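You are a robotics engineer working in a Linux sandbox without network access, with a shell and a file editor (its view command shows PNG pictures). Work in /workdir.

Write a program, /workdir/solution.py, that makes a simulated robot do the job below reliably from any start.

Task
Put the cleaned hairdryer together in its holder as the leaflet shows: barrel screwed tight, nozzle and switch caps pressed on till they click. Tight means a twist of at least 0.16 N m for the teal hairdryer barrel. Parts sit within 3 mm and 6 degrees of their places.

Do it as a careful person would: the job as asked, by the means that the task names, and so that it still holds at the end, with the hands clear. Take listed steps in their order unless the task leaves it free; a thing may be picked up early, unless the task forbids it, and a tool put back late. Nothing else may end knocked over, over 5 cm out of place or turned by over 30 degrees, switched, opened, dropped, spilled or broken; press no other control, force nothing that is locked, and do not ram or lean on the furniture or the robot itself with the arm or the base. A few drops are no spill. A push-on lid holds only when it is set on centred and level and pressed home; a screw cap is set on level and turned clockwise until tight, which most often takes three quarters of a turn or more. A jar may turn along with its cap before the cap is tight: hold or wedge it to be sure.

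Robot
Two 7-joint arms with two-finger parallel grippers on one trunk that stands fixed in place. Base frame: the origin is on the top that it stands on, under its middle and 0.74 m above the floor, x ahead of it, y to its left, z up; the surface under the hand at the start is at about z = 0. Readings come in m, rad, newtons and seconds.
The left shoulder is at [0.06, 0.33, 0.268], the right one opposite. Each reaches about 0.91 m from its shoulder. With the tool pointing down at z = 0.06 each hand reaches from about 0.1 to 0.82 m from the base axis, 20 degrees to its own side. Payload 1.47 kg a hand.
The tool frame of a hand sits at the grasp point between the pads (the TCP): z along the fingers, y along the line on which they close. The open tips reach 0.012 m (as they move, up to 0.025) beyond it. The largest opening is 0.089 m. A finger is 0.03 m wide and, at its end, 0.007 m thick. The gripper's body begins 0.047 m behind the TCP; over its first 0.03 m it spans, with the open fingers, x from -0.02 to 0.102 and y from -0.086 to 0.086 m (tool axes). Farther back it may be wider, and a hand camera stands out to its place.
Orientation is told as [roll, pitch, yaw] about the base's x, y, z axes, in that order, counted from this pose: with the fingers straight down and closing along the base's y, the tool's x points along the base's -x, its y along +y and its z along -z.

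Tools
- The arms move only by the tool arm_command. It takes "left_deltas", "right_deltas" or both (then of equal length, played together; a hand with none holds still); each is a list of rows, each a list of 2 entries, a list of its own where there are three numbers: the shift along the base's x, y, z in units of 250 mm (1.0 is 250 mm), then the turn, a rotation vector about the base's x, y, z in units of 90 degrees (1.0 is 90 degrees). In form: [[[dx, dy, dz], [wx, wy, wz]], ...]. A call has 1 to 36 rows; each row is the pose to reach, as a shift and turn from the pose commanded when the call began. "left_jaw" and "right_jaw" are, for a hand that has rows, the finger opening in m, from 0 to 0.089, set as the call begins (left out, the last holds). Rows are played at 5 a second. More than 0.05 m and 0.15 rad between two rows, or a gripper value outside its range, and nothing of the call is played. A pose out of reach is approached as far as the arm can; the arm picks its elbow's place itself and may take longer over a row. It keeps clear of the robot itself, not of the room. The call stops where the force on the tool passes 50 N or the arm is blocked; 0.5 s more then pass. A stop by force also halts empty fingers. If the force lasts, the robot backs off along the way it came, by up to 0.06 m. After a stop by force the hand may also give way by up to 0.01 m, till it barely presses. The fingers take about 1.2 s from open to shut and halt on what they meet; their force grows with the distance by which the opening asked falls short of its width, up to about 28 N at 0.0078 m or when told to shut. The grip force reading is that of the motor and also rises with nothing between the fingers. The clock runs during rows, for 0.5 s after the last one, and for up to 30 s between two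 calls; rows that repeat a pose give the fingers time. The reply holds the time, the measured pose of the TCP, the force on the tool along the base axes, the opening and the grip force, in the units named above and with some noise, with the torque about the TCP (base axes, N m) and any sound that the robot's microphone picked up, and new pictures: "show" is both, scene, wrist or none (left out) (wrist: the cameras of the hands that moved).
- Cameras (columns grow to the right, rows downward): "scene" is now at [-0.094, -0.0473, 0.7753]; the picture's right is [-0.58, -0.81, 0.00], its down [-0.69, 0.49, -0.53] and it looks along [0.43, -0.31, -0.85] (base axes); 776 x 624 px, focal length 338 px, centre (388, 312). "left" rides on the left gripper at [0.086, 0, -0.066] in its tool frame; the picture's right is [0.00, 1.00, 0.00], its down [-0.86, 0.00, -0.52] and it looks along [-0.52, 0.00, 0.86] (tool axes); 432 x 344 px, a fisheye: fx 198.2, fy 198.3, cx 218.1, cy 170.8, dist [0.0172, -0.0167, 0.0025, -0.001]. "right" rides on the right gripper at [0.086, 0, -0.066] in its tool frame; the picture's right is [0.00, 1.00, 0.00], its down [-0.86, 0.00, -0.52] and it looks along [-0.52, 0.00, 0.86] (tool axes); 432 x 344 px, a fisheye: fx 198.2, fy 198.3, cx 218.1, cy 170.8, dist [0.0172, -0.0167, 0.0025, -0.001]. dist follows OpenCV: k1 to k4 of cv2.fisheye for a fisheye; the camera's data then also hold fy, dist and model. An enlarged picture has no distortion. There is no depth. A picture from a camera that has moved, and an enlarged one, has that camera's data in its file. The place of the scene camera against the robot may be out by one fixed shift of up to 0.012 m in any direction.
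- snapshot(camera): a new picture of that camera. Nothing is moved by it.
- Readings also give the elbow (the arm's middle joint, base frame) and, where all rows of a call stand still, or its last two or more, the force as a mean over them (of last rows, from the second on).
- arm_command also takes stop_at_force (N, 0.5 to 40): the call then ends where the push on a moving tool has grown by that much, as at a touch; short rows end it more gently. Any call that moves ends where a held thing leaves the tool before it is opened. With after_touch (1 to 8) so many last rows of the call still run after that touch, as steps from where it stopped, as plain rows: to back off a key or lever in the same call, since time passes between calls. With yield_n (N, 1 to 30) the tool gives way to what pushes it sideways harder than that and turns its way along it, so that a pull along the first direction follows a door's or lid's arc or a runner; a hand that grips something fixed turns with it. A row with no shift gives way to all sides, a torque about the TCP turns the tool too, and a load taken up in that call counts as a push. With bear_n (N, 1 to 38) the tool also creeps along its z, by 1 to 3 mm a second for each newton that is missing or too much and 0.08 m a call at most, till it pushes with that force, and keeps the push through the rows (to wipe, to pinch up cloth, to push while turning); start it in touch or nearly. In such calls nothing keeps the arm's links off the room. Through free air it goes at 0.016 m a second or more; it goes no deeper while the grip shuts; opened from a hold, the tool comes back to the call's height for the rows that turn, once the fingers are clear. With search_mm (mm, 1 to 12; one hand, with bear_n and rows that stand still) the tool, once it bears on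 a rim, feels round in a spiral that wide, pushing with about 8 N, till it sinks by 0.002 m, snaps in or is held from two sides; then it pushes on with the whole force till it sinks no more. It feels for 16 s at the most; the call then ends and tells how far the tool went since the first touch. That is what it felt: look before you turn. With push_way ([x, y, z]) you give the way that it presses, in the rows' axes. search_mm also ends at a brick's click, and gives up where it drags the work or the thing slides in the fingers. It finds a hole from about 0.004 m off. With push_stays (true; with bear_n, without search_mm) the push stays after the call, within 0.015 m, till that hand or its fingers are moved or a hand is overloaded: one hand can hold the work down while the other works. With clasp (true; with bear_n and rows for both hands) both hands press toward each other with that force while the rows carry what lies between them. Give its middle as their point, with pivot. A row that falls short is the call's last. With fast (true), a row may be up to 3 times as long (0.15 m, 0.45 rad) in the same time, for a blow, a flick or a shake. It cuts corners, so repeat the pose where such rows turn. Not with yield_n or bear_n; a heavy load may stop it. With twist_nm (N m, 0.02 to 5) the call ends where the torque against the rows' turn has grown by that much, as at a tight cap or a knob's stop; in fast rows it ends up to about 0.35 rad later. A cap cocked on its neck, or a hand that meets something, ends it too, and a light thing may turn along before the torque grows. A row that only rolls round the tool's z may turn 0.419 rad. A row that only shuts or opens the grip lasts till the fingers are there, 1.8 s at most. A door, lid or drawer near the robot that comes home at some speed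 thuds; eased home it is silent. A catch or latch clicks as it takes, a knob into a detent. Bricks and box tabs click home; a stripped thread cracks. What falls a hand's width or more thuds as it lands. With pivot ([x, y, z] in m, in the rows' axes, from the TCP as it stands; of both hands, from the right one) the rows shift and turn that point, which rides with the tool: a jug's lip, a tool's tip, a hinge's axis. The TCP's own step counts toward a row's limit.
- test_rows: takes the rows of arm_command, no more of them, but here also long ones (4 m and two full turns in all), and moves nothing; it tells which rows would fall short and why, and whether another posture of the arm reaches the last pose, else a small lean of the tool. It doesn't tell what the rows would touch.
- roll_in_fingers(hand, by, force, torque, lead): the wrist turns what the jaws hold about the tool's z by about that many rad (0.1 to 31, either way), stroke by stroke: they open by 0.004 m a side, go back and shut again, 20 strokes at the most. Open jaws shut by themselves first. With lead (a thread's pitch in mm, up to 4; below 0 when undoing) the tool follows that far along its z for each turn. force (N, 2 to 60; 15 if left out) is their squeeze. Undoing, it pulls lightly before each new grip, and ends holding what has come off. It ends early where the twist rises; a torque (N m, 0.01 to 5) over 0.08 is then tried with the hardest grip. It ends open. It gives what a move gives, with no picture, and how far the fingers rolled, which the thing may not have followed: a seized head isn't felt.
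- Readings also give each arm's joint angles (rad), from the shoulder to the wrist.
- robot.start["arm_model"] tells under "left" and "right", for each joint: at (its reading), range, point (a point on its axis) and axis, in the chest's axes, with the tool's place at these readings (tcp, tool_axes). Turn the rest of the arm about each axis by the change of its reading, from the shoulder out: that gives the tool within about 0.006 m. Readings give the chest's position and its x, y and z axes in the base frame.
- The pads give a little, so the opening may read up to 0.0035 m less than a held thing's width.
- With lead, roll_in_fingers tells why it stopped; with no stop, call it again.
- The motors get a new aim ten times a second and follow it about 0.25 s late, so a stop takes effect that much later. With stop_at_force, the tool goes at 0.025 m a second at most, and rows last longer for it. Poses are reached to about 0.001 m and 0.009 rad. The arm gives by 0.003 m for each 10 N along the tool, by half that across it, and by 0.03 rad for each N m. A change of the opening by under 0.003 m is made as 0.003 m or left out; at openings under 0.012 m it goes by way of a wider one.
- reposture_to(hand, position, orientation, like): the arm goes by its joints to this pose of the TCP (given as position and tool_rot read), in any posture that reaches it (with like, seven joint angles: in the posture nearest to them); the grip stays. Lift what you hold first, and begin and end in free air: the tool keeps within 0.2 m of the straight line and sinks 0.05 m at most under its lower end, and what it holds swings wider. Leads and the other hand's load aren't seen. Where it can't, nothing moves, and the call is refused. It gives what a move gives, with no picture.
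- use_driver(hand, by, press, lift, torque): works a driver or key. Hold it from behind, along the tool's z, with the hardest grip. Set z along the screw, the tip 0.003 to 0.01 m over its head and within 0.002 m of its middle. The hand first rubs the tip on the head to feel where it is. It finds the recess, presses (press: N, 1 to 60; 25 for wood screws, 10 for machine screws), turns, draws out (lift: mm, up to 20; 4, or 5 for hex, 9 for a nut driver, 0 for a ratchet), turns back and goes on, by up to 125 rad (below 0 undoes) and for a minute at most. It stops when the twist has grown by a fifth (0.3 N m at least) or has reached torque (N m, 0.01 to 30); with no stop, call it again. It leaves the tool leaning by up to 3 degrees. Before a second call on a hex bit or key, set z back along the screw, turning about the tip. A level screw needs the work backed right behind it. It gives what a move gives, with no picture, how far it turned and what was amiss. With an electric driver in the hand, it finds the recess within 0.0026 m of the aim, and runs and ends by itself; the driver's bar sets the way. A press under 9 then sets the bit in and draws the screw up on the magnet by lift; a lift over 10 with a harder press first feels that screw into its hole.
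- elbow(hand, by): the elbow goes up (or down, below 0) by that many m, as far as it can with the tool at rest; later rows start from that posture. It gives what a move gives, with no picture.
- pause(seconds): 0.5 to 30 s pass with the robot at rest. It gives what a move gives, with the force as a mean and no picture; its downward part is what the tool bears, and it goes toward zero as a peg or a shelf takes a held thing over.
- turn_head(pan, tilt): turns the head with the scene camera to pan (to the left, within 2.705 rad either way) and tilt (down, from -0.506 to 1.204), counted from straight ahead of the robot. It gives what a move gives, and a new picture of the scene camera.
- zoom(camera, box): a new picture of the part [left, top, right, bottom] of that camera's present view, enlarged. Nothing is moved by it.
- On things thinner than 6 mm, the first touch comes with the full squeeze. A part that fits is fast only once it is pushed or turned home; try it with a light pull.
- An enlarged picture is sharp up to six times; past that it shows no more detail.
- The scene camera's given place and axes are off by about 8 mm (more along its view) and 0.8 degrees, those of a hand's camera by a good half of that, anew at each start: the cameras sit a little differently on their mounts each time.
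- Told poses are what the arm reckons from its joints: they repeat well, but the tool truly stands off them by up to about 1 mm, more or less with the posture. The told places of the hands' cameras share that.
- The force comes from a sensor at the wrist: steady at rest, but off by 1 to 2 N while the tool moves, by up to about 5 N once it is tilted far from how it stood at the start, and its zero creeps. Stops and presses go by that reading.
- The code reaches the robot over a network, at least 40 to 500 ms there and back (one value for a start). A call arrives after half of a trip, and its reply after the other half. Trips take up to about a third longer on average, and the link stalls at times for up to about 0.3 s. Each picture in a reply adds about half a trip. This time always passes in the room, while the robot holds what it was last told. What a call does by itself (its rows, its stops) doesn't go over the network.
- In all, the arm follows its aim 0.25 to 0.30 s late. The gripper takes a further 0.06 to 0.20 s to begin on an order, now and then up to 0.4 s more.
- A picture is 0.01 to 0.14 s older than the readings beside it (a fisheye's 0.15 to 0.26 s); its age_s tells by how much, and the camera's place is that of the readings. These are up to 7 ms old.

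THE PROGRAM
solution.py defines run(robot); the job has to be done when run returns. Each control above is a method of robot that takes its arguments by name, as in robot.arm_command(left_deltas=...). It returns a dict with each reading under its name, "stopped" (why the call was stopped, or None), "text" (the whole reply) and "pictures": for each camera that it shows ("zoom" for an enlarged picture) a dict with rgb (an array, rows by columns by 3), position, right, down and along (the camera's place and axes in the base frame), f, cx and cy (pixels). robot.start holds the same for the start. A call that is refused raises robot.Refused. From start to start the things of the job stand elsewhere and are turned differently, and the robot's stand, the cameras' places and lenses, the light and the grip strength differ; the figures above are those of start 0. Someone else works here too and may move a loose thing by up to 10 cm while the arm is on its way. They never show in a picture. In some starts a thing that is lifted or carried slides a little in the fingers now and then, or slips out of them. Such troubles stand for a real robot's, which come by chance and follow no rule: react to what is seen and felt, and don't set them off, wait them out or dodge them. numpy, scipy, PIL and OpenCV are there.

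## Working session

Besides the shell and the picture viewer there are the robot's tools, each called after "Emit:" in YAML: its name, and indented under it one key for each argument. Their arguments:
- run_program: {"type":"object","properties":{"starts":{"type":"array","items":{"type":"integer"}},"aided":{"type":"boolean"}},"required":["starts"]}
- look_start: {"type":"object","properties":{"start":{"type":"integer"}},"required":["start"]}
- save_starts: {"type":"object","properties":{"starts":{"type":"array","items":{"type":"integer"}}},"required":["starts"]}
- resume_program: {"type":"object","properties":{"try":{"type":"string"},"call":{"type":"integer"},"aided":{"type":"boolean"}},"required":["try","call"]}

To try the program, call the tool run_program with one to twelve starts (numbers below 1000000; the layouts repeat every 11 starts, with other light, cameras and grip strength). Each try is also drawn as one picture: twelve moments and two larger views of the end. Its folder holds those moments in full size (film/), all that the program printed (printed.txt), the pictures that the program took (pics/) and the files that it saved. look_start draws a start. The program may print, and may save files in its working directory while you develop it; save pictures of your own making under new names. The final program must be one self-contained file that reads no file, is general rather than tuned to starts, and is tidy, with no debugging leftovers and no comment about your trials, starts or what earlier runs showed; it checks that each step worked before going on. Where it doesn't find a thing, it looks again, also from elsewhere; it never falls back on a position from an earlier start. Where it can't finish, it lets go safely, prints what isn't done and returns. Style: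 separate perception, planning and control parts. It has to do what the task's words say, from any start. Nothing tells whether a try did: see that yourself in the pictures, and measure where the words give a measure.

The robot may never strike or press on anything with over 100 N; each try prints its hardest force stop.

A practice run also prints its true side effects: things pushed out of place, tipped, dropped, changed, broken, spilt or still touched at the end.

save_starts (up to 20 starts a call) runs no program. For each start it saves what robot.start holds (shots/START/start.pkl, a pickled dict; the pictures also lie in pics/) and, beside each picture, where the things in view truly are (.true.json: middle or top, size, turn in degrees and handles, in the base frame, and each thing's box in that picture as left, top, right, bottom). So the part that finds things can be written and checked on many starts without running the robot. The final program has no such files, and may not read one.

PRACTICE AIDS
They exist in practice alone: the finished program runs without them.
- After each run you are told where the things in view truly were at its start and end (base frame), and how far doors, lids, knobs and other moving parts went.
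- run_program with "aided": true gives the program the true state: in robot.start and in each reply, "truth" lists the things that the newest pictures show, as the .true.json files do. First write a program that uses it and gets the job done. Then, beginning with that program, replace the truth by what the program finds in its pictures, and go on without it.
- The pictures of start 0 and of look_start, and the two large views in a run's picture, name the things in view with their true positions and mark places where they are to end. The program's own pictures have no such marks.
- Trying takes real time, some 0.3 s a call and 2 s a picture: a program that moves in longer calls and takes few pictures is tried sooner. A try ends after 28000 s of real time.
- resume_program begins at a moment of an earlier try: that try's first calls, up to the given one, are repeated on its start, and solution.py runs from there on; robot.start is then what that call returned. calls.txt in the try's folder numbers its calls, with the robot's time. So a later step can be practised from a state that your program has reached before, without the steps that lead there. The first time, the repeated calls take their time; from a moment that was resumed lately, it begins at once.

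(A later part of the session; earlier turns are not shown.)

```bash
cd /workdir; cat src/e_plan.py
```

```text
# ======================================================================================================================
# Planning
# ======================================================================================================================

BASE = BASES["right"]
TRAVEL_Z = 270.0  # at this height the empty hand passes over the whole hairdryer
CLEARANCE = 22.0  # by which a part is carried over the things on its way
AZIMUTHS = (-100 * DEG, 68 * DEG)  # between these the right arm swings clear of the robot's mast
WRIST = 247.0  # from the tool's origin back to the wrist
FREE_RADIUS = 450.0  # farther from the arm's base furniture may overhang, except straight above the parts
MOST_TWIST = 2.55  # of the wrist, from where the camera faces away from the arm's base
MOST_LEAN = 62 * DEG
LEANS = np.array([0, 15, 25, 35, 45, 55, -15, -25, -35, -45, -55]) * DEG
HEADINGS = np.arange(24) * 15 * DEG


@dataclass(frozen=True)
class Grip:
    """A way to hold a part: `point`, in its frame, lies between the pads, `depth` behind the fingertips."""
    point: tuple
    width: float
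    opening: float
    depth: float = 0.0
    sides: int = 24  # from how many sides, counted from the part's x, the camera may face it
    fan: int = 0  # and by how many steps of 15 degrees it may be off these
    tumbled: bool = False  # it is for a part that does not stand upright


GRIPS = {
    HOUSING: [Grip((55, 0, 6), 32, 48, sides=2), Grip((0, 0, 27), 66, 82)],
    FILTER: [Grip((0, 0, 10.5), 13, 19), Grip((0, 0, 2.2), 51, 66, depth=7, tumbled=True)],
    MOTOR: [Grip((0, 0, 49), 27.4, 38), Grip((0, 0, 50), 27.4, 44, depth=7, tumbled=True)],
    COIL: [Grip((0, 0, 36), 36, 50, sides=6), Grip((0, 0, 36), 36, 50), Grip((0, 0, 42), 36, 54, depth=9, tumbled=True)],
    SLEEVE: [Grip((0, 0, 56.5), 42, 56), Grip((0, 0, 55), 42, 60, depth=11, tumbled=True)],
    BARREL: [Grip((0, 0, 62.5), 51.5, 66), Grip((0, 0, 65), 52.5, 72, depth=16, tumbled=True)],
    GRILLE: [Grip((0, 0, 7.6), 43.5, 56), Grip((0, 0, 9), 43.5, 60, depth=5, tumbled=True)],
    NOZZLE: [Grip((0, 0, 8.5), 52, 66, sides=2, fan=3), Grip((0, 0, 16), 52, 72, depth=7, tumbled=True)],
    **{cap: [Grip((0, 0, 6), 16, 27), Grip((0, 0, 7), 16, 30, depth=4.5, tumbled=True)] for cap in CAPS.values()}}

# The tilts in degrees, the best first, at which a part may be let go on the table. From a small one it drops upright.
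RELEASES = {
    HOUSING: (0,), FILTER: (0, 25, 50, 140.5), MOTOR: (0, 20, 108.3), COIL: (0, 90), SLEEVE: (0, 90), BARREL: (0, 95.6),
    GRILLE: (0, 25, 50, 70, 90, 180), NOZZLE: (0, 12, 25, 118.2), **{cap: (0, 15, 30, 96, 115, 180) for cap in CAPS.values()}}


@dataclass(frozen=True)
class Step:
    """A step of the leaflet. Heights are those of the part's foot over the table."""
    part: Shape
    onto: Shape  # what it is centred on
    seat: float
    entry: float  # the top of what it has to pass on its way down
    touch: float = 0.0  # how far over its seat it stops when it is only set on
    fastening: str = ""
    leans: tuple = (0, 15, 25, -15, -25)  # in degrees, at which the tool may put it in
    along: float = 0.0  # from the cup along the handle


STEPS = [
    Step(HOUSING, HOLDER, seat=12, entry=36),
    Step(FILTER, HOUSING, seat=15.5, entry=66),
    Step(MOTOR, HOUSING, seat=20.5, entry=66),
    Step(COIL, MOTOR, seat=72, entry=86),
    Step(SLEEVE, COIL, seat=49.5, entry=140),
    Step(BARREL, HOUSING, seat=56, entry=141, touch=7, fastening="screw", leans=(0,)),
    Step(GRILLE, BARREL, seat=154.5, entry=161),
    Step(NOZZLE, BARREL, seat=145.7, entry=170, touch=10, fastening="snap", leans=(0,)),
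    *(Step(CAPS[colour], HOUSING, seat=43, entry=51, touch=1.5, fastening="snap", leans=(25, 35), along=x)
      for colour, x in STEM_X.items())]


def seat_of(step, scene):
    """The pose in which the leaflet shows the part, as the things under it truly stand."""
    frame = scene.fixed[HOLDER if step.part is HOUSING else HOUSING].pose
    x, y, _ = apply(scene.fixed[step.onto].pose, (step.along, 0, 0))
    return shift(x, y, step.seat) @ turn(0, 0, bearing(frame[:3, 0]))


def axis_of(step, scene):
    """Where the part is to be centred in the end: what goes into the cup has play there, and follows the holder."""
    return place_of(seat_of(step if step.onto is BARREL or step.along else replace(step, onto=HOLDER), scene))


def is_seated(step, body, scene):
    """Whether a body is within the task's bounds of its place. A click or a thread has told that better than a view."""
    off, period = body.place - axis_of(step, scene), step.part.period
    twist = bearing(body.pose[:3, 0]) - bearing(seat_of(step, scene)[:3, 0])
    twist = abs((twist + period / 2) % period - period / 2) if period > 3 else 0
    errors = np.hypot(*off[:2]) / 3, abs(off[2]) / 3.5, max(tilt_of(body.pose), twist) / (6 * DEG)
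    return max(errors) < (1.5 if step.fastening else 1)


def station(azimuth, twist=0.0, radius=300.0, height=TRAVEL_Z, lean=0.0, base=BASE):
    """A pose on the ring round an arm's base along which its tool travels."""
    return tool_pose(base + toward(azimuth) * radius + UP * height, azimuth + twist, lean)


def ring_place(tool, base=BASE):
    """The azimuth, twist and radius of the station from which a pose is reached."""
    wrist = apply(tool, (0, 0, -WRIST))
    azimuth = np.clip(bearing(wrist - base), *AZIMUTHS)
    return np.array([azimuth, wrapped(heading_of(tool) - azimuth), np.clip(apart(place_of(tool), base), 260, 330)])


def in_bounds(tool):
    """Whether the wrist is neither wound up too far nor leaning out to where there may be furniture."""
    room = max(FREE_RADIUS, apart(place_of(tool), BASE) + 15)
    return abs(ring_place(tool)[1]) < MOST_TWIST and apart(apply(tool, (0, 0, -WRIST)), BASE) < room


def swing(first, last, **where):
    """The stations from one place on the ring to another."""
    count = int(max(abs(last[0] - first[0]) / 0.35, abs(last[1] - first[1]))) + 2
    return [station(*place, **where) for place in np.linspace(first, last, count)]


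def way_down(tool, near):
    """The corners of the way from the ring by `near` to `tool`. Far out it stays low, under furniture's edges."""
    outward = toward(bearing(place_of(near) - BASE))
    radius = apart(place_of(near), BASE)
    height = max(TRAVEL_Z - max(radius - 420, 0), near[2, 3])
    above = moved(at_height(near, height), outward * max(240 - radius, 0))
    return [station(*ring_place(above)), above, near, tool]


def backed(tool, by=70.0):
    return tool @ shift(0, 0, -by)


def natural_joints(azimuth, twist):
    """About the joint angles of the arm at a station, with its elbow straight up."""
    return np.array([azimuth, -0.5, 0, 2.3, 0, 1.3, -twist])


class Kinematics:
    """The right arm in its natural posture, with the elbow straight over the line from shoulder to wrist."""

    def __init__(self, start):
        model, chest = start["arm_model"]["right"], np.array(start["chest position"])
        self.at = np.array(model["at"])
        self.points, self.axes = (model["point"] + chest) * 1000, unit(np.array(model["axis"]))
        self.tool = shift(*(model["tcp"] + chest) * 1000)
        self.tool[:3, :3] = Rotation.from_matrix(np.transpose(model["tool_axes"])).as_matrix()

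    def forward(self, joints):
        """For rows of joint angles, the tool's poses, and how each joint shifts and turns the tool."""
        poses, points, axes = np.tile(np.eye(4), (len(joints), 1, 1)), [], []
        for point, axis, angles in zip(self.points, self.axes, (joints - self.at).T):
            points.append(poses[:, :3] @ np.append(point, 1))
            axes.append(poses[:, :3, :3] @ axis)
            turns = np.tile(np.eye(4), (len(joints), 1, 1))
            turns[:, :3, :3] = Rotation.from_rotvec(np.outer(angles, axis)).as_matrix()
            poses = poses @ shift(*point) @ turns @ shift(*-point)
        tools = poses @ self.tool
        return tools, np.moveaxis(np.dstack([np.cross(axes, tools[:, :3, 3] - points) / WRIST, axes]), 0, 2)

    def joints(self, tools):
        """The joint angles for each of the tool's poses; nan for one that is out of reach."""
        tools, joints = np.array(tools), np.array([natural_joints(*ring_place(tool)[:2]) for tool in tools])
        for _ in range(25):
            reached, effects = self.forward(joints)
            effects[:, :, 2] = 0
            turns = Rotation.from_matrix(tools[:, :3, :3] @ reached[:, :3, :3].swapaxes(1, 2)).as_rotvec()
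            miss = np.c_[(tools - reached)[:, :3, 3] / WRIST, turns]
            damped = effects @ effects.swapaxes(1, 2) + 1e-3 * np.eye(6)
            step = (effects.swapaxes(1, 2) @ np.linalg.solve(damped, miss[..., None]))[..., 0]
            joints += step / np.maximum(np.abs(step).max(1, keepdims=True) / 0.3, 1)
        return np.where(np.abs(miss).max(1, keepdims=True) < 0.005, joints, np.nan)

    def strains(self, tools):
        """How awkward each pose is; infinite where a joint is at its end or the wrist so straight that it may flip."""
        _, shoulder, _, elbow, roll, wrist, twist = self.joints(tools).T
        possible = np.all([np.abs(shoulder) < 1.7, elbow > 0.4, elbow < 3.1, np.abs(roll) < 1.6, wrist > 0.3,
                           np.abs(twist) < 2.92, [in_bounds(tool) for tool in tools]], axis=0)
        tight = np.maximum([elbow - 2.9, 0.5 - wrist, (1.6 - elbow) / 5, (np.abs(twist) - 2.6) / 2], 0) / 0.1
        return np.where(possible, (tight ** 2).sum(0) + (twist / 2.2) ** 2 + (roll / 1.5) ** 2, np.inf)

    def follows(self, corners):
        """Whether the arm can go through the corners without leaving its posture."""
        poses = through(corners)
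        return np.isfinite(self.strains(poses)).all() and np.abs(np.diff(self.joints(poses), axis=0)).max() < 1


class Obstacles:
    """The points that the gripper and its load keep clear of, each group with its margin."""

    def __init__(self, scene, but):
        fixed = [body.points for body in scene.fixed.values()]
        loose = [body.points for body in scene.loose.values() if body.shape is not but]
        groups = (fixed, 1), (loose, 3), ([scene.boards, thinned(STAND.points, 10)], 6)
        self.groups = [(thinned(np.vstack(points)), margin) for points, margin in groups if points]
        self.points = np.vstack([points for points, _ in self.groups])
        self.relief = Relief(scene.bodies(but), margin=15)

    def miss(self, body, spare=0.0):
        return not any(body.contains(points, margin + spare).any() for points, margin in self.groups)

    def crowding(self, body):
        """0 for a body that has room to spare, rising to 3 for one that has none; infinite where it hits a thing."""
        return next((cost for spare, cost in ((24, 0), (12, 0.7), (5, 1.5), (0, 3)) if self.miss(body, spare)), np.inf)

    def allow(self, corners, load):
        """Whether a body that is given in the tool's frame can go along the corners."""
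        return all(self.miss(Body(load.shape, tool @ load.pose)) for tool in through(corners[::-1], step=12))


@dataclass
class Move:
    """How a part is fetched, how it then sits in the tool's frame, and how it is carried to its goal."""
    grip: Grip
    fetch: list
    load: Body
    carry: list = None  # it ends a little over the goal
    goal: np.ndarray = None  # the part's pose
    seats: bool = False  # the goal is its seat, not a place on the table from which it can be taken better

    @property
    def tool(self):
        return self.goal @ inverse(self.load.pose)

    @property
    def lean(self):
        """The tool's lean against the part."""
        return lean_of(inverse(self.load.pose))


@dataclass
class Nudge:
    """How the shut fingers shift a part that they can't get round: they push it from behind, or draw it from on top."""
    fetch: list
    stroke: np.ndarray
    on_top: bool


def lowest_tip(tool, grip):
    corners = [(x, y * (grip.opening / 2 + 7), fingertips(grip.width)) for x in (-15, 15) for y in (-1, 1)]
    return apply(tool, corners)[:, 2].min()


def upright_grasps(body, grip):
    """The tool's poses for a grip on a body that stands, be it askew. The fingers stay over its foot."""
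    sides = HEADINGS[::24 // grip.sides, None] + HEADINGS[1] * np.arange(-grip.fan, grip.fan + 1)
    for heading, lean in product(sides.ravel(), LEANS):
        aside = np.clip(14 * np.sin(lean), -6, 6)
        tool = tool_pose(grip.point, heading, lean) @ shift(-aside, 0, -fingertips(grip.width))
        yield body.pose @ moved(tool, UP * max(2.2 - lowest_tip(tool, grip), 0))


def tumbled_grasps(body, grip):
    """The same for a body that lies or is upside down. The tool may be rolled away from what stands beside it."""
    lying, floor = is_lying(body), body.points[:, 2].min() + 2.2
    headings = bearing(body.pose[:3, 2]) + HEADINGS[::12 if lying else 1]
    stances = [(lean, 0) for lean in LEANS] + [(0, -0.25), (0, 0.25)] * (lying and not body.shape.period)
    for heading, (lean, roll), aside in product(headings, stances, (0, -10, 10)):
        tool = tool_pose(apply(body.pose, grip.point), heading, lean)
        tool = body.pose @ turn(0, 0, roll) @ inverse(body.pose) @ tool
        tool = tool @ shift(-aside, 0, grip.depth - fingertips(grip.width))
        lift = max(floor - lowest_tip(tool, grip), 0)
        if lift <= grip.depth:
            yield moved(tool, UP * lift)


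def grasps(body):
    """The grips that suit a body as it rests, each with a pose of the tool."""
    tilt = tilt_of(body.pose)
    return [(grip, tool) for grip in GRIPS[body.shape] if (tilt > 0.5 if grip.tumbled else tilt < 0.7)
            for tool in (tumbled_grasps if grip.tumbled else upright_grasps)(body, grip)]


class Planner:
    """Finds the next move of a step. `reaches` tells whether the arm stays clear of the robot on a way down."""

    def __init__(self, scene, step, kinematics, reaches):
        self.scene, self.step, self.kinematics, self.reaches = scene, step, kinematics, reaches
        self.obstacles, self.outlook = Obstacles(scene, but=step.part), lru_cache(None)(self.outlook)

    def next_move(self, tried):
        """Puts the part in if it can be; else stands it up, or at least moves it, where there is more room."""
        body = self.scene.loose[self.step.part]
        options, moves = grasps(body), []
        for (grip, tool), cost in zip(options, self.costs(options)):
            cost += 6 * abs(lean_of(tool) - self.step.leans[0] * DEG) + 2 * GRIPS[body.shape].index(grip) + 20 * abs(tool[2, 1])
            cost += 3 * sum(distance(tool, other) < 20 for other in tried)
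            load = Body(body.shape, inverse(tool) @ body.pose)
            cost += grip.tumbled * abs(apply(load.pose, grip.point)[0]) / 3
            if np.isfinite(cost) and not gripper(round(grip.width + 2)).contains(load.points).any():
                moves.append((cost, Move(grip, way_down(tool, backed(tool)), load)))
        moves = [move for _, move in sorted(moves, key=lambda pair: pair[0])]
        for goals in (self.seats, *(partial(self.rests, tilt=tilt) for tilt in RELEASES[body.shape])):
            for move in moves:
                if self.completes(move, move.fetch[-1], goals(move)) and self.fetches(move):
                    return move
        return None

    def way_out(self, move, tool):
        """Gives a move whose part is in the hand a goal on the table; tells whether there is one."""
        return any(self.completes(move, tool, self.rests(move, tilt)) for tilt in RELEASES[self.step.part])

    def allows(self, move):
        """Whether the hand still has room at the move's goal, as the part now sits in it."""
        hand = Body(gripper(move.grip.opening), move.tool)
        return self.obstacles.miss(hand, -1.5) and hand.points[:, 2].min() > -2

    def costs(self, options):
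        """How awkward and how crowded each pair of grip and tool pose is; infinite for one that can't be taken."""
        costs = self.kinematics.strains([tool for _, tool in options]) if options else np.zeros(0)
        for index in np.flatnonzero(np.isfinite(costs)):
            grip, tool = options[index]
            hand = Body(gripper(grip.opening), tool)
            over_table = hand.points[hand.shape.points[:, 2] < -20, 2].min()
            fits = over_table > 8 and lowest_tip(tool, grip) > 0.5
            costs[index] += self.obstacles.crowding(hand) + max(25 - over_table, 0) / 5 if fits else np.inf
        return costs

    def fetches(self, move):
        hand = Body(gripper(move.grip.opening), np.eye(4))
        return self.kinematics.follows(move.fetch) and self.obstacles.allow(move.fetch, hand) and self.reaches(move.fetch)

    def completes(self, move, start, goals):
        """Gives the move the best of the goals that its part can be carried to from `start`; tells if there is one."""
        hand = Body(gripper(move.grip.opening), np.eye(4))
        tools = [goal @ inverse(move.load.pose) for goal, _ in goals]
        costs = np.add(self.costs([(move.grip, tool) for tool in tools]), [cost for _, cost in goals])
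        for index in np.argsort(costs)[:min(np.isfinite(costs).sum(), 8)]:
            goal, tool = goals[index][0], tools[index]
            near = moved(tool, UP * (self.step.entry - self.step.seat + 15 if move.seats else 25))
            for least in (0, 150):
                carry = self.carry(start, near, least, np.vstack([hand.points, move.load.points]))
                if (self.kinematics.follows([start, *carry, tool]) and self.obstacles.allow([start, *carry, tool], hand)
                        and self.obstacles.allow(carry, move.load) and self.reaches(way_down(tool, near))):
                    move.carry, move.goal = carry, goal
                    return True
        return False

    def carry(self, start, end, least, points):
        """The way along the ring, as low as the things on the table let these points of the tool's frame go."""
        stations = swing(ring_place(start), ring_place(end))
        corners = [at_height(start, TRAVEL_Z), *stations, at_height(end, TRAVEL_Z)]
        poses, relief = corners[:1] + through(corners, step=25), self.obstacles.relief
        heights = TRAVEL_Z + CLEARANCE - np.array([relief.gaps(apply(pose, points)).min() for pose in poses])
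        heights[[0, -1]] = np.maximum(heights[[0, -1]], (start[2, 3], end[2, 3]))
        gone = np.cumsum([apart(place_of(a), place_of(b)) for a, b in zip(poses[:1] + poses, poses)])
        heights = np.max(heights - 1.5 * np.maximum(np.abs(gone - gone[:, None]) - 15, 0), axis=1)
        return [at_height(pose, max(height, least)) for pose, height in zip(poses, heights)] + [end]

    def seats(self, move):
        """The poses in which the part may be put in, each with a cost. A screw wants the wrist wound back."""
        step, move.seats = self.step, True
        if move.grip.tumbled or round(move.lean / DEG) not in step.leans:
            return []
        turns = np.arange(0, 2 * np.pi - 0.01, step.part.period) if step.part.period else HEADINGS
        goals = [seat_of(step, self.scene) @ turn(0, 0, angle) for angle in turns]
        twists = [ring_place(goal @ inverse(move.load.pose))[1] for goal in goals]
        return [(goal, 4 * (MOST_TWIST - twist) * (step.fastening == "screw")) for goal, twist in zip(goals, twists)]

    def rests(self, move, tilt):
        """The poses at this tilt in which the part may be set on the table, each with a cost."""
        shape, goals, move.seats = self.step.part, [], False
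        leans = {wrapped(move.lean + side * tilt * DEG) for side in (1, -1)}
        for spot, heading, lean in product(self.free_spots, HEADINGS[::2], leans):
            if abs(lean) <= MOST_LEAN:
                body = Body(shape, tool_pose(spot, heading, lean) @ move.load.pose)
                body.pose = moved(body.pose, spot - (*body.middle[:2], body.points[:, 2].min()))
                outlook = self.outlook(tuple(spot), round(bearing(body.pose[:3, 2]), 1)) if tilt > 80 else 0
                goals.append((body.pose, outlook + 2 * self.obstacles.crowding(body)))
        return goals

    def outlook(self, spot, heading):
        """The cost of the slanting grip that will stand the part up, if it lies on a spot with its top that way."""
        grip, place = GRIPS[self.step.part][-1], spot + 35 * toward(heading) + UP * 45
        tools = tool_pose(place, heading, 45 * DEG), tool_pose(place, heading + np.pi, -45 * DEG)
        return min(*self.costs([(grip, tool) for tool in tools]), 10)

    @cached_property
    def free_spots(self):
        """A few bare places within easy reach that have the most room around them."""
        scene, chosen = self.scene, []
        holder, here = scene.fixed[HOLDER].middle, scene.loose.get(self.step.part, scene.fixed[HOLDER]).middle

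        def worth(spot):
            room = np.hypot(*(self.obstacles.points - spot)[:, :2].T).min()
            return min(room, 110) - (apart(spot, here) + apart(spot, holder)) / 15

        spots = [BASE + toward(angle * DEG) * radius for angle in range(-75, 56, 8) for radius in (260, 295, 330, 370)]
        for spot in sorted(spots, key=worth, reverse=True):
            if len(chosen) < 5 and all(apart(spot, other) > 55 for other in chosen) and scene.bare(spot, 70):
                chosen.append(spot)
        return chosen

    def nudge(self):
        """Plans to shift the part toward where it can be taken; gives None if it can't even be touched."""
        body, hand = self.scene.loose[self.step.part], Body(gripper(0), np.eye(4))
        ways = [toward(bearing(body.pose[:3, 2]) + angle) for angle in HEADINGS[::6 if is_lying(body) else 3]]
        costs, relief = [self.prospect(body, way) for way in ways], Relief([body], margin=5)
        for way in [ways[index] for index in np.argsort(costs)[:np.isfinite(costs).sum()]]:
            rear = ((body.middle - body.points) @ way).max()
            for back, lean, side in product((rear + 19, rear / 2, 0), LEANS[[0, 1, 6]], HEADINGS[::6]):
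                tip, on_top = (body.middle - back * way) * (1, 1, 0), back < rear
                tip[2] = relief.height(tip) if on_top else body.points[:, 2].min() + 6
                tool = tool_pose(tip, bearing(way) + side, lean) @ shift(0, 0, -fingertips(0))
                fetch = way_down(tool, moved(tool, UP * (body.points[:, 2].max() - tip[2] + 25)))
                corners = [*fetch, moved(tool, 42 * way)]
                if self.kinematics.follows(corners) and self.obstacles.allow(corners, hand) and self.reaches(fetch):
                    return Nudge(fetch, 42 * way, on_top)
        return None

    def prospect(self, body, way):
        """The cost of the best grasp that shifting a body this way would allow; infinite if the way is blocked."""
        places = (Body(body.shape, moved(body.pose, by * way)) for by in (25, 50, 75))
        free = list(takewhile(partial(self.obstacles.miss, spare=-2), places))
        return min((min([*self.costs(grasps(there)) + 3 * count, 40 + abs(apart(there.middle, BASE) - 320) / 20 - count])
                    for count, there in enumerate(free)), default=np.inf)
```

```bash
cd /workdir; cat src/f_arm.py src/h_hand.py src/i_job.py
```

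```text
# ======================================================================================================================
# Control
# ======================================================================================================================

MOST_ROWS = 36
TIGHT = 0.27  # N m: safely over the 0.16 that the task asks for
DOWN = [0, 0, -1]
ALL_ROUND = np.array([-2.4, -0.8, 0.8, 2.4])  # angles of the wrist for views from all sides


class Setback(Exception):
    """Something did not go as planned; the step can be tried again."""


class Failure(Exception):
    """The job can't go on."""


class Arm:
    """An arm with its gripper and camera."""

    def __init__(self, robot, side):
        self.robot, self.side, self.base, self.reply = robot, side, BASES[side], robot.start
        self.mount, self.tested, self.heard, self.holds = Mount(), {}, "", False
        self.lens = View(robot.start["pictures"][side], self.mount, None)
        self.camera = inverse(self.tool) @ self.lens.told

    def reading(self, name):
        return np.array(self.reply[f"{self.side}_{name}"])

    @property
    def tool(self):
        pose = shift(*self.reading("position") * 1000)
        pose[:3, :3] = Rotation.from_euler("xyz", self.reading("tool_rot")).as_matrix()
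        return pose @ turn(0, np.pi, 0)

    @property
    def opening(self):
        return float(self.reading("grip_width")) * 1000

    @property
    def wrist_turn(self):
        """The last joint's angle: it grows as the tool turns clockwise, seen from above."""
        return float(self.reading("joint angles")[6])

    def off(self, pose):
        return distance(self.tool, pose)

    def rows(self, start, poses):
        """The robot's rows for the poses. A turn that grows beyond a half goes on growing, and does not flip over."""
        rows, last = [], np.zeros(3)
        for pose in poses:
            rotation = turn_between(start, pose)
            last = min(rotation, rotation - 2 * np.pi * unit(rotation), key=lambda way: np.linalg.norm(way - last))
            rows.append([list((place_of(pose) - place_of(start)) / 250), list(last / (np.pi / 2))])
        return {f"{self.side}_deltas": rows}

    def follow(self, poses, **options):
        """Plays the poses; tells why the robot stopped on the way, if it did."""
        start = self.tool
        for first in range(0, len(poses), MOST_ROWS):
            part = poses[first:first + MOST_ROWS]
            self.reply, start = self.robot.arm_command(**self.rows(start, part), **options), part[-1]
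            self.heard += "".join(line for line in self.reply["text"].splitlines() if "heard" in line)
            if self.holds and ("left the tool" in self.reply["text"] or self.opening < 4):
                raise Setback("the part has slipped out of the fingers")
            if self.reply["stopped"]:
                return self.reply["stopped"]
        return None

    def sweep(self, corners, step):
        """Goes through the corners in free air; tells whether it got to the last one."""
        poses = through([self.tool, *corners], step)
        stopped = self.follow(poses + poses[-1:] * 2)
        if stopped:
            raise Setback(f"the arm was {stopped}")
        return self.off(corners[-1]) < 4

    def go(self, corners, step=40.0):
        if not (self.sweep(corners, step) or self.sweep(corners[-1:], step)):
            raise Setback("the arm did not get where it was sent")

    def settle(self, pose):
        """Comes down on a pose nearby in short steps, each of which takes out what the last one missed by."""
        for height in (8, 4, 0):
            self.go([moved(pose, UP * height)], 15)
        if self.off(pose) > 0.6:
            self.go([pose])

    def feel(self, pose, force, step):
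        """Goes slowly to a pose; tells whether the tool met something on the way."""
        poses = straight(self.tool, pose, step)
        return self.follow(poses + poses[-1:], stop_at_force=force) is not None

    def ease(self):
        """Draws back till the tool no longer presses down."""
        for _ in range(3):
            push = self.reading("contact_force")[2]
            if push > 4:
                self.follow([moved(self.tool, UP * 0.25 * push)] * 2)

    def jaws(self, opening):
        self.holds = False
        self.follow([self.tool], **{f"{self.side}_jaw": opening / 1000})
        self.holds = opening == 0 and self.opening > 4

    def turn_wrist(self, angle):
        """Turns the tool about its own axis till the last joint stands at this angle."""
        self.go([self.tool @ turn(0, 0, by) for by in np.linspace(0, angle - self.wrist_turn, 4)[1:]])

    def ascend(self):
        """Goes straight up to the ring, and there takes up the natural posture again if it has left it."""
        top, above = way_down(self.tool, self.tool)[:2]
        arrived = self.off(top) < 4 or self.sweep([above, top], 35)
        _, _, swivel, _, roll, wrist, twist = self.reading("joint angles")
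        if not arrived or abs(swivel) > 2 or abs(roll) > 1.5 or wrist < 0 or abs(twist) > 2.9:
            azimuth, _, radius = ring_place(top)
            top = station(azimuth, 0, radius) @ turn(0, np.pi, 0)
            self.robot.reposture_to(hand=self.side, position=list(place_of(top) / 1000),
                                    orientation=list(Rotation.from_matrix(top[:3, :3]).as_euler("xyz")),
                                    like=list(natural_joints(azimuth, 0)))
            self.reply = self.robot.pause(seconds=0.5)

    def route(self, goal):
        """The stations from here along the ring to the one from which `goal` is reached."""
        here = ring_place(self.tool, self.base)
        here[1] = wrapped(here[1] + self.wrist_turn) - self.wrist_turn
        return swing(here, ring_place(goal))

    def travel(self, goal):
        """Goes by way of the ring to a pose at about its height."""
        self.ascend()
        self.go(self.route(goal)[1:] + [goal])

    def reaches(self, way):
        """Whether the arm could travel to a way down from the ring and follow it."""
        key = np.round(np.r_[self.tool.ravel(), way[-1].ravel()], 1).tobytes()
        if key not in self.tested:
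            answer = self.robot.test_rows(**self.rows(self.tool, self.route(way[1]) + way[1:]))
            self.tested[key] = "every row is in reach" in answer["text"]
        return self.tested[key]

    def view(self, picture):
        return View(picture, self.mount, Body(gripper(round(self.opening)), self.tool))

    def wide_view(self):
        return self.view(self.robot.snapshot(camera=self.side)["pictures"][self.side])

    def view_of(self, place, radius):
        """An enlarged view of what lies within `radius` of a place."""
        seen = apply(inverse(self.tool @ self.camera @ self.mount.error), place)
        size = np.array(self.lens.rgb.shape[1::-1])
        half = np.clip(self.lens.focus[0] * np.arctan2(radius, np.linalg.norm(seen)), 36, 135)
        middle = np.clip(self.lens.pixels(seen), half, size - half)
        box = [float(edge) for edge in (*(middle - half), *(middle + half))]
        return self.view(self.robot.zoom(camera=self.side, box=box)["pictures"]["zoom"])

    def close_view(self, body):
        return self.view_of(body.middle, body.shape.radius + 15)


class Hand:
    """Picks parts up and puts them down or in, and checks by sight and feel that this worked."""

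    def __init__(self, arm, scout):
        self.arm, self.scout, self.scene = arm, scout, scout.scene
        self.move = None  # the move whose part is in the hand
        self.sight = None  # where the last picture showed that part in the tool's frame

    @property
    def load(self):
        return Body(self.move.load.shape, self.arm.tool @ self.move.load.pose)

    def pick(self, move):
        arm, scout, body = self.arm, self.scout, self.scene.loose[move.load.shape]
        arm.jaws(move.grip.opening)
        arm.travel(move.fetch[1])
        scout.check_surroundings(body)
        arm.go([move.fetch[2]], 25)
        views = [scout.check_place(body)]
        tool = body.pose @ inverse(move.load.pose)
        arm.go([backed(tool)])
        try:
            views += self.grasp(body, move.grip, tool)
        except Setback:
            arm.jaws(move.grip.opening)
            arm.go([backed(tool)], 12)
            raise
        self.move = move
        del self.scene.loose[body.shape]
        align([on_table(body, 2)], views, self.scene.bodies(), reach=2)
        held = inverse(arm.tool) @ body.pose
        move.load.pose = moved(held, (0, -apply(held, move.grip.point)[1], 0))
        self.sight = inverse(arm.tool) @ fit_in_hand(self.load, views[-1], self.scene.bodies())[1]

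    def grasp(self, body, grip, tool):
        """Puts the fingers round a part and shuts them; gives views of it from before and after they shut."""
        arm, name = self.arm, body.shape.name
        if arm.feel(backed(tool, 5), force=5, step=5) or arm.feel(tool, force=5, step=2.5):
            raise Setback(f"the fingers met something on their way to the {name}")
        before = self.scout.check_place(body)
        arm.jaws(0)
        if not -4 < arm.opening - grip.width < 2:
            self.scout.lose(body.shape, body.middle)
            raise Setback(f"the fingers closed to {arm.opening:.0f} mm, not on the {name}")
        return [before, arm.close_view(body)]

    def nudge(self, body, nudge):
        """Shifts a part with the shut fingers."""
        arm = self.arm
        arm.jaws(0)
        arm.travel(nudge.fetch[1])
        self.scout.check_surroundings(body)
        arm.go([nudge.fetch[2]], 25)
        self.scout.lose(body.shape, body.middle + nudge.stroke)
        if arm.feel(moved(nudge.fetch[3], UP * -6 * nudge.on_top), force=3, step=2.5) == nudge.on_top:
            manner = dict(bear_n=4, push_way=DOWN) if nudge.on_top else dict(stop_at_force=6)
            arm.follow(straight(arm.tool, moved(arm.tool, nudge.stroke), 2), **manner)
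        arm.go([at_height(arm.tool, nudge.fetch[2][2, 3])], 10)

    def check_load(self):
        """Looks whether the part has slid in the fingers, and takes that into account; tells whether it is seen."""
        arm, load = self.arm, self.move.load
        expected = Body(load.shape, arm.tool @ self.sight)
        share, pose = find_in_hand(expected, arm.close_view(expected), self.scene.bodies())
        shifted = np.linalg.norm(apply(pose, load.shape.middle) - expected.middle)
        tipped = np.linalg.norm(turn_between(expected.pose, pose)) / DEG
        if share > 0.35 and (shifted > 1.5 or tipped > 2.5):
            print(f"The {load.shape.name} has slid by {shifted:.1f} mm and {tipped:.0f} degrees in the fingers.")
            sight = inverse(arm.tool) @ pose
            load.pose, self.sight = sight @ inverse(self.sight) @ load.pose, sight
        return share > 0.35

    def keeps_hold(self):
        """Whether the part is still between the fingers; if not, notes where it was lost."""
        self.arm.jaws(0)
        if not self.arm.holds:
            self.scout.lose(self.load.shape, self.load.middle)
            self.move = None
        return self.arm.holds

    def carry(self):
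        """Lifts the part and carries it to a little over its goal."""
        tool, way = self.arm.tool, self.move.carry
        self.arm.go(straight(tool, at_height(tool, way[0][2, 3]), 12) + way[1:], 25)

    def release(self):
        """Lets go of the part and draws back; gives the part as it was left."""
        body = self.load
        self.arm.jaws(self.move.grip.opening)
        self.move = None
        self.arm.go([moved(self.arm.tool, UP * 25)], 6)
        return body

    def set_down(self):
        """Sets the part on the table, and gives it as it was left. If it can't rest like that, it counts as lost."""
        goal, tool = self.move.goal, self.move.tool
        if not self.arm.feel(moved(tool, UP * 10), force=4, step=5):
            self.arm.feel(moved(tool, UP * -15), force=4, step=2)
        body = self.release()
        self.scout.lose(body.shape, body.middle)
        steady = any(abs(tilt_of(goal) / DEG - tilt) < 3 for tilt, _ in body.shape.rests)
        if steady and abs(body.place[2] - goal[2, 3]) < 6:
            self.scene.loose[body.shape] = Body(body.shape, moved(goal, (body.place - place_of(goal)) * (1, 1, 0)))
        return body

    def put_in(self, step):
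        """Lowers the part till it rests on what is under it, or else lifts it again; tells whether it went in."""
        arm, near, tool = self.arm, self.arm.tool, self.move.tool
        arm.settle(moved(tool, UP * (step.entry - step.seat + 4)))
        arm.feel(moved(tool, UP * -4), force=6, step=2.5)
        gap, last_gap = self.load.place[2] - step.seat - step.touch, np.inf
        while 2.5 < gap < last_gap - 1.5:
            print(f"The {step.part.name} has caught {gap:.1f} mm too high.")
            arm.follow([arm.tool] * 5, bear_n=8, search_mm=3, push_way=DOWN)
            arm.ease()
            gap, last_gap = self.load.place[2] - step.seat - step.touch, gap
        if gap > 2.5 or self.astray(step):
            arm.go([at_height(arm.tool, near[2, 3])], 8)
            return False
        return True

    def astray(self, step):
        """Whether the part has gone beside its seat, or past it."""
        return apart(self.load.place, place_of(self.move.goal)) > 5 or self.load.place[2] < step.seat - 5

    def centre(self, axis):
        """Shifts the part within its play toward an upright axis."""
        height = self.load.place[2] + 0.5
        for _ in range(3):
            way = np.append(axis[:2], height) - self.load.place
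            if np.hypot(*way[:2]) < 0.7 or self.arm.feel(moved(self.arm.tool, way), force=3, step=0.6):
                break

    def press_home(self, step):
        """Presses harder and harder till the part clicks."""
        arm = self.arm
        for force in (10, 16, 22, 28, 33, 38, 40):
            if "snap" in arm.heard or self.astray(step):
                break
            if force <= 38:
                arm.follow([arm.tool] * 6, bear_n=force, push_way=DOWN)
            else:
                arm.feel(moved(arm.tool, UP * -30), force, step=1.0)
        arm.ease()
        if "snap" not in arm.heard:
            raise Setback(f"the {step.part.name} did not click")
        print(f"The {step.part.name} has clicked home.")

    def screw_tight(self, step):
        """Turns the barrel clockwise, stroke by stroke, and then little by little till it is tight."""
        arm, axis = self.arm, shift(*place_of(self.move.goal))

        def turned(angles):
            return [axis @ turn(0, 0, -angle) @ inverse(axis) @ arm.tool for angle in angles] or [arm.tool]

        for _ in range(8):
            stroke = np.arange(0.145, min(MOST_TWIST - arm.wrist_turn, 5.3), 0.145)
            snug = arm.follow(turned(stroke), bear_n=4, twist_nm=0.1)
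            barrel = at_height(axis, self.load.place[2])
            arm.jaws(self.move.grip.opening)
            arm.follow(turned(-np.arange(0.13, arm.wrist_turn + MOST_TWIST, 0.13)))
            arm.go([tool_pose((*axis[:2, 3], arm.tool[2, 3]), heading_of(arm.tool))])
            zero = arm.reading("ft_torque")[2]
            arm.jaws(0)
            self.move.load.pose = inverse(arm.tool) @ barrel
            for _ in range(25 if snug else 0):
                arm.follow(turned([0.04, 0.04]))
                twist = arm.reading("ft_torque")[2] - zero
                if twist >= TIGHT:
                    print(f"The barrel is tight at {twist:.2f} N m.")
                    return
        if self.load.place[2] < step.seat + step.touch - 2:
            self.release()
            raise Failure("the barrel does not get tight")
        raise Setback("the barrel's thread does not take")


# ======================================================================================================================
# The job
# ======================================================================================================================

MOST_MOVES = 14  # of one part, those that only bring it within better reach included


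class Job:
    """Goes through the leaflet's steps, each till its part is seen to be in place."""

    def __init__(self, robot):
        self.arm, self.idle_arm, self.scene = Arm(robot, "right"), Arm(robot, "left"), Scene()
        self.scout = Scout(self.arm, self.scene)
        self.hand, self.kinematics = Hand(self.arm, self.scout), Kinematics(robot.start)
        self.tried = {step: [] for step in STEPS}  # the tool's poses in the grasps made so far

    @property
    def steps_left(self):
        return [step for step in STEPS if step.part not in self.scene.fixed]

    def planner(self, step):
        return Planner(self.scene, step, self.kinematics, self.arm.reaches)

    def run(self):
        self.clear_idle_arm()
        self.scout.find_all()
        moves = Counter()
        while self.steps_left:
            step = self.steps_left[0]
            moves[step] += 1
            if moves[step] > MOST_MOVES:
                raise Failure(f"the {step.part.name} did not get into its place in {MOST_MOVES} moves")
            try:
                self.advance(step)
            except Setback as setback:
                print(f"Setback: {setback}.")

    def clear_idle_arm(self):
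        arm = self.idle_arm
        azimuth, twist, _ = ring_place(arm.tool, arm.base)
        arm.go(swing((azimuth, twist, 280), (70 * DEG, twist, 280), height=max(320, arm.tool[2, 3]), base=arm.base))

    def advance(self, step):
        """Makes one move with the step's part: into its place, or to where it can be taken better."""
        self.free_hand(step)
        if step.part not in self.scene.loose:
            self.scout.locate(step)
        if step.part in self.scene.fixed:
            print(f"The {step.part.name} has fallen into its place.")
            return
        self.arm.ascend()
        planner = self.planner(step)
        move = planner.next_move(self.tried[step])
        if move is None:
            self.make_room(planner)
            return
        self.tried[step].append(move.fetch[-1])
        self.hand.pick(move)
        self.hand.carry()
        if move.seats:
            self.fit(step, planner)
        else:
            self.check_load(planner)
            self.hand.set_down()

    def make_room(self, planner):
        body, nudge = self.scene.loose[planner.step.part], planner.nudge()
        if nudge is None:
            self.scout.lose(body.shape, body.middle)
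            raise Setback(f"the {body.shape.name} can't be got at where it is")
        print(f"The fingers can't get round the {body.shape.name}, so they shift it first.")
        self.hand.nudge(body, nudge)

    def check_load(self, planner):
        if not (self.hand.check_load() and planner.allows(self.hand.move)):
            raise Setback(f"the {planner.step.part.name} no longer sits well in the fingers")

    def fit(self, step, planner):
        """Puts in the part that the hand holds over its seat, fastens it, and looks at it."""
        hand, self.arm.heard = self.hand, ""
        for _ in range(3):
            self.check_load(planner)
            if hand.put_in(step):
                break
        else:
            raise Setback(f"the {step.part.name} does not go in")
        if step.fastening == "snap":
            hand.press_home(step)
        elif step.fastening == "screw":
            hand.screw_tight(step)
        else:
            hand.centre(axis_of(step, self.scene))
        self.scout.inspect(step, hand.release())
        print(f"The {step.part.name} is in its place.")

    def free_hand(self, step):
        """Sets down what a setback has left in the hand."""
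        hand = self.hand
        if hand.move and hand.keeps_hold():
            self.arm.go([moved(self.arm.tool, UP * 25)], 8)
            hand.check_load()
            if not self.planner(step).way_out(hand.move, self.arm.tool):
                raise Failure(f"there is no room to set the {step.part.name} down")
            hand.carry()
            self.scout.lose(step.part, hand.set_down().middle)

    def withdraw(self):
        """Leaves the hand empty and clear of the work."""
        try:
            for step in self.steps_left[:1]:
                self.free_hand(step)
        except (Failure, Setback):
            if self.hand.move and self.hand.keeps_hold():
                self.arm.feel(at_height(self.arm.tool, 20), force=4, step=5)
                self.hand.release()
        self.arm.travel(station(-90 * DEG))


def run(robot):
    job = Job(robot)
    for stage in (job.run, job.withdraw):
        try:
            stage()
        except (Failure, Setback, robot.Refused) as trouble:
            print(f"Stopped: {trouble}.")
    missing = ", ".join(step.part.name for step in job.steps_left)
    print(f"Not done: {missing}." if missing else "The hairdryer is put together.")
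```

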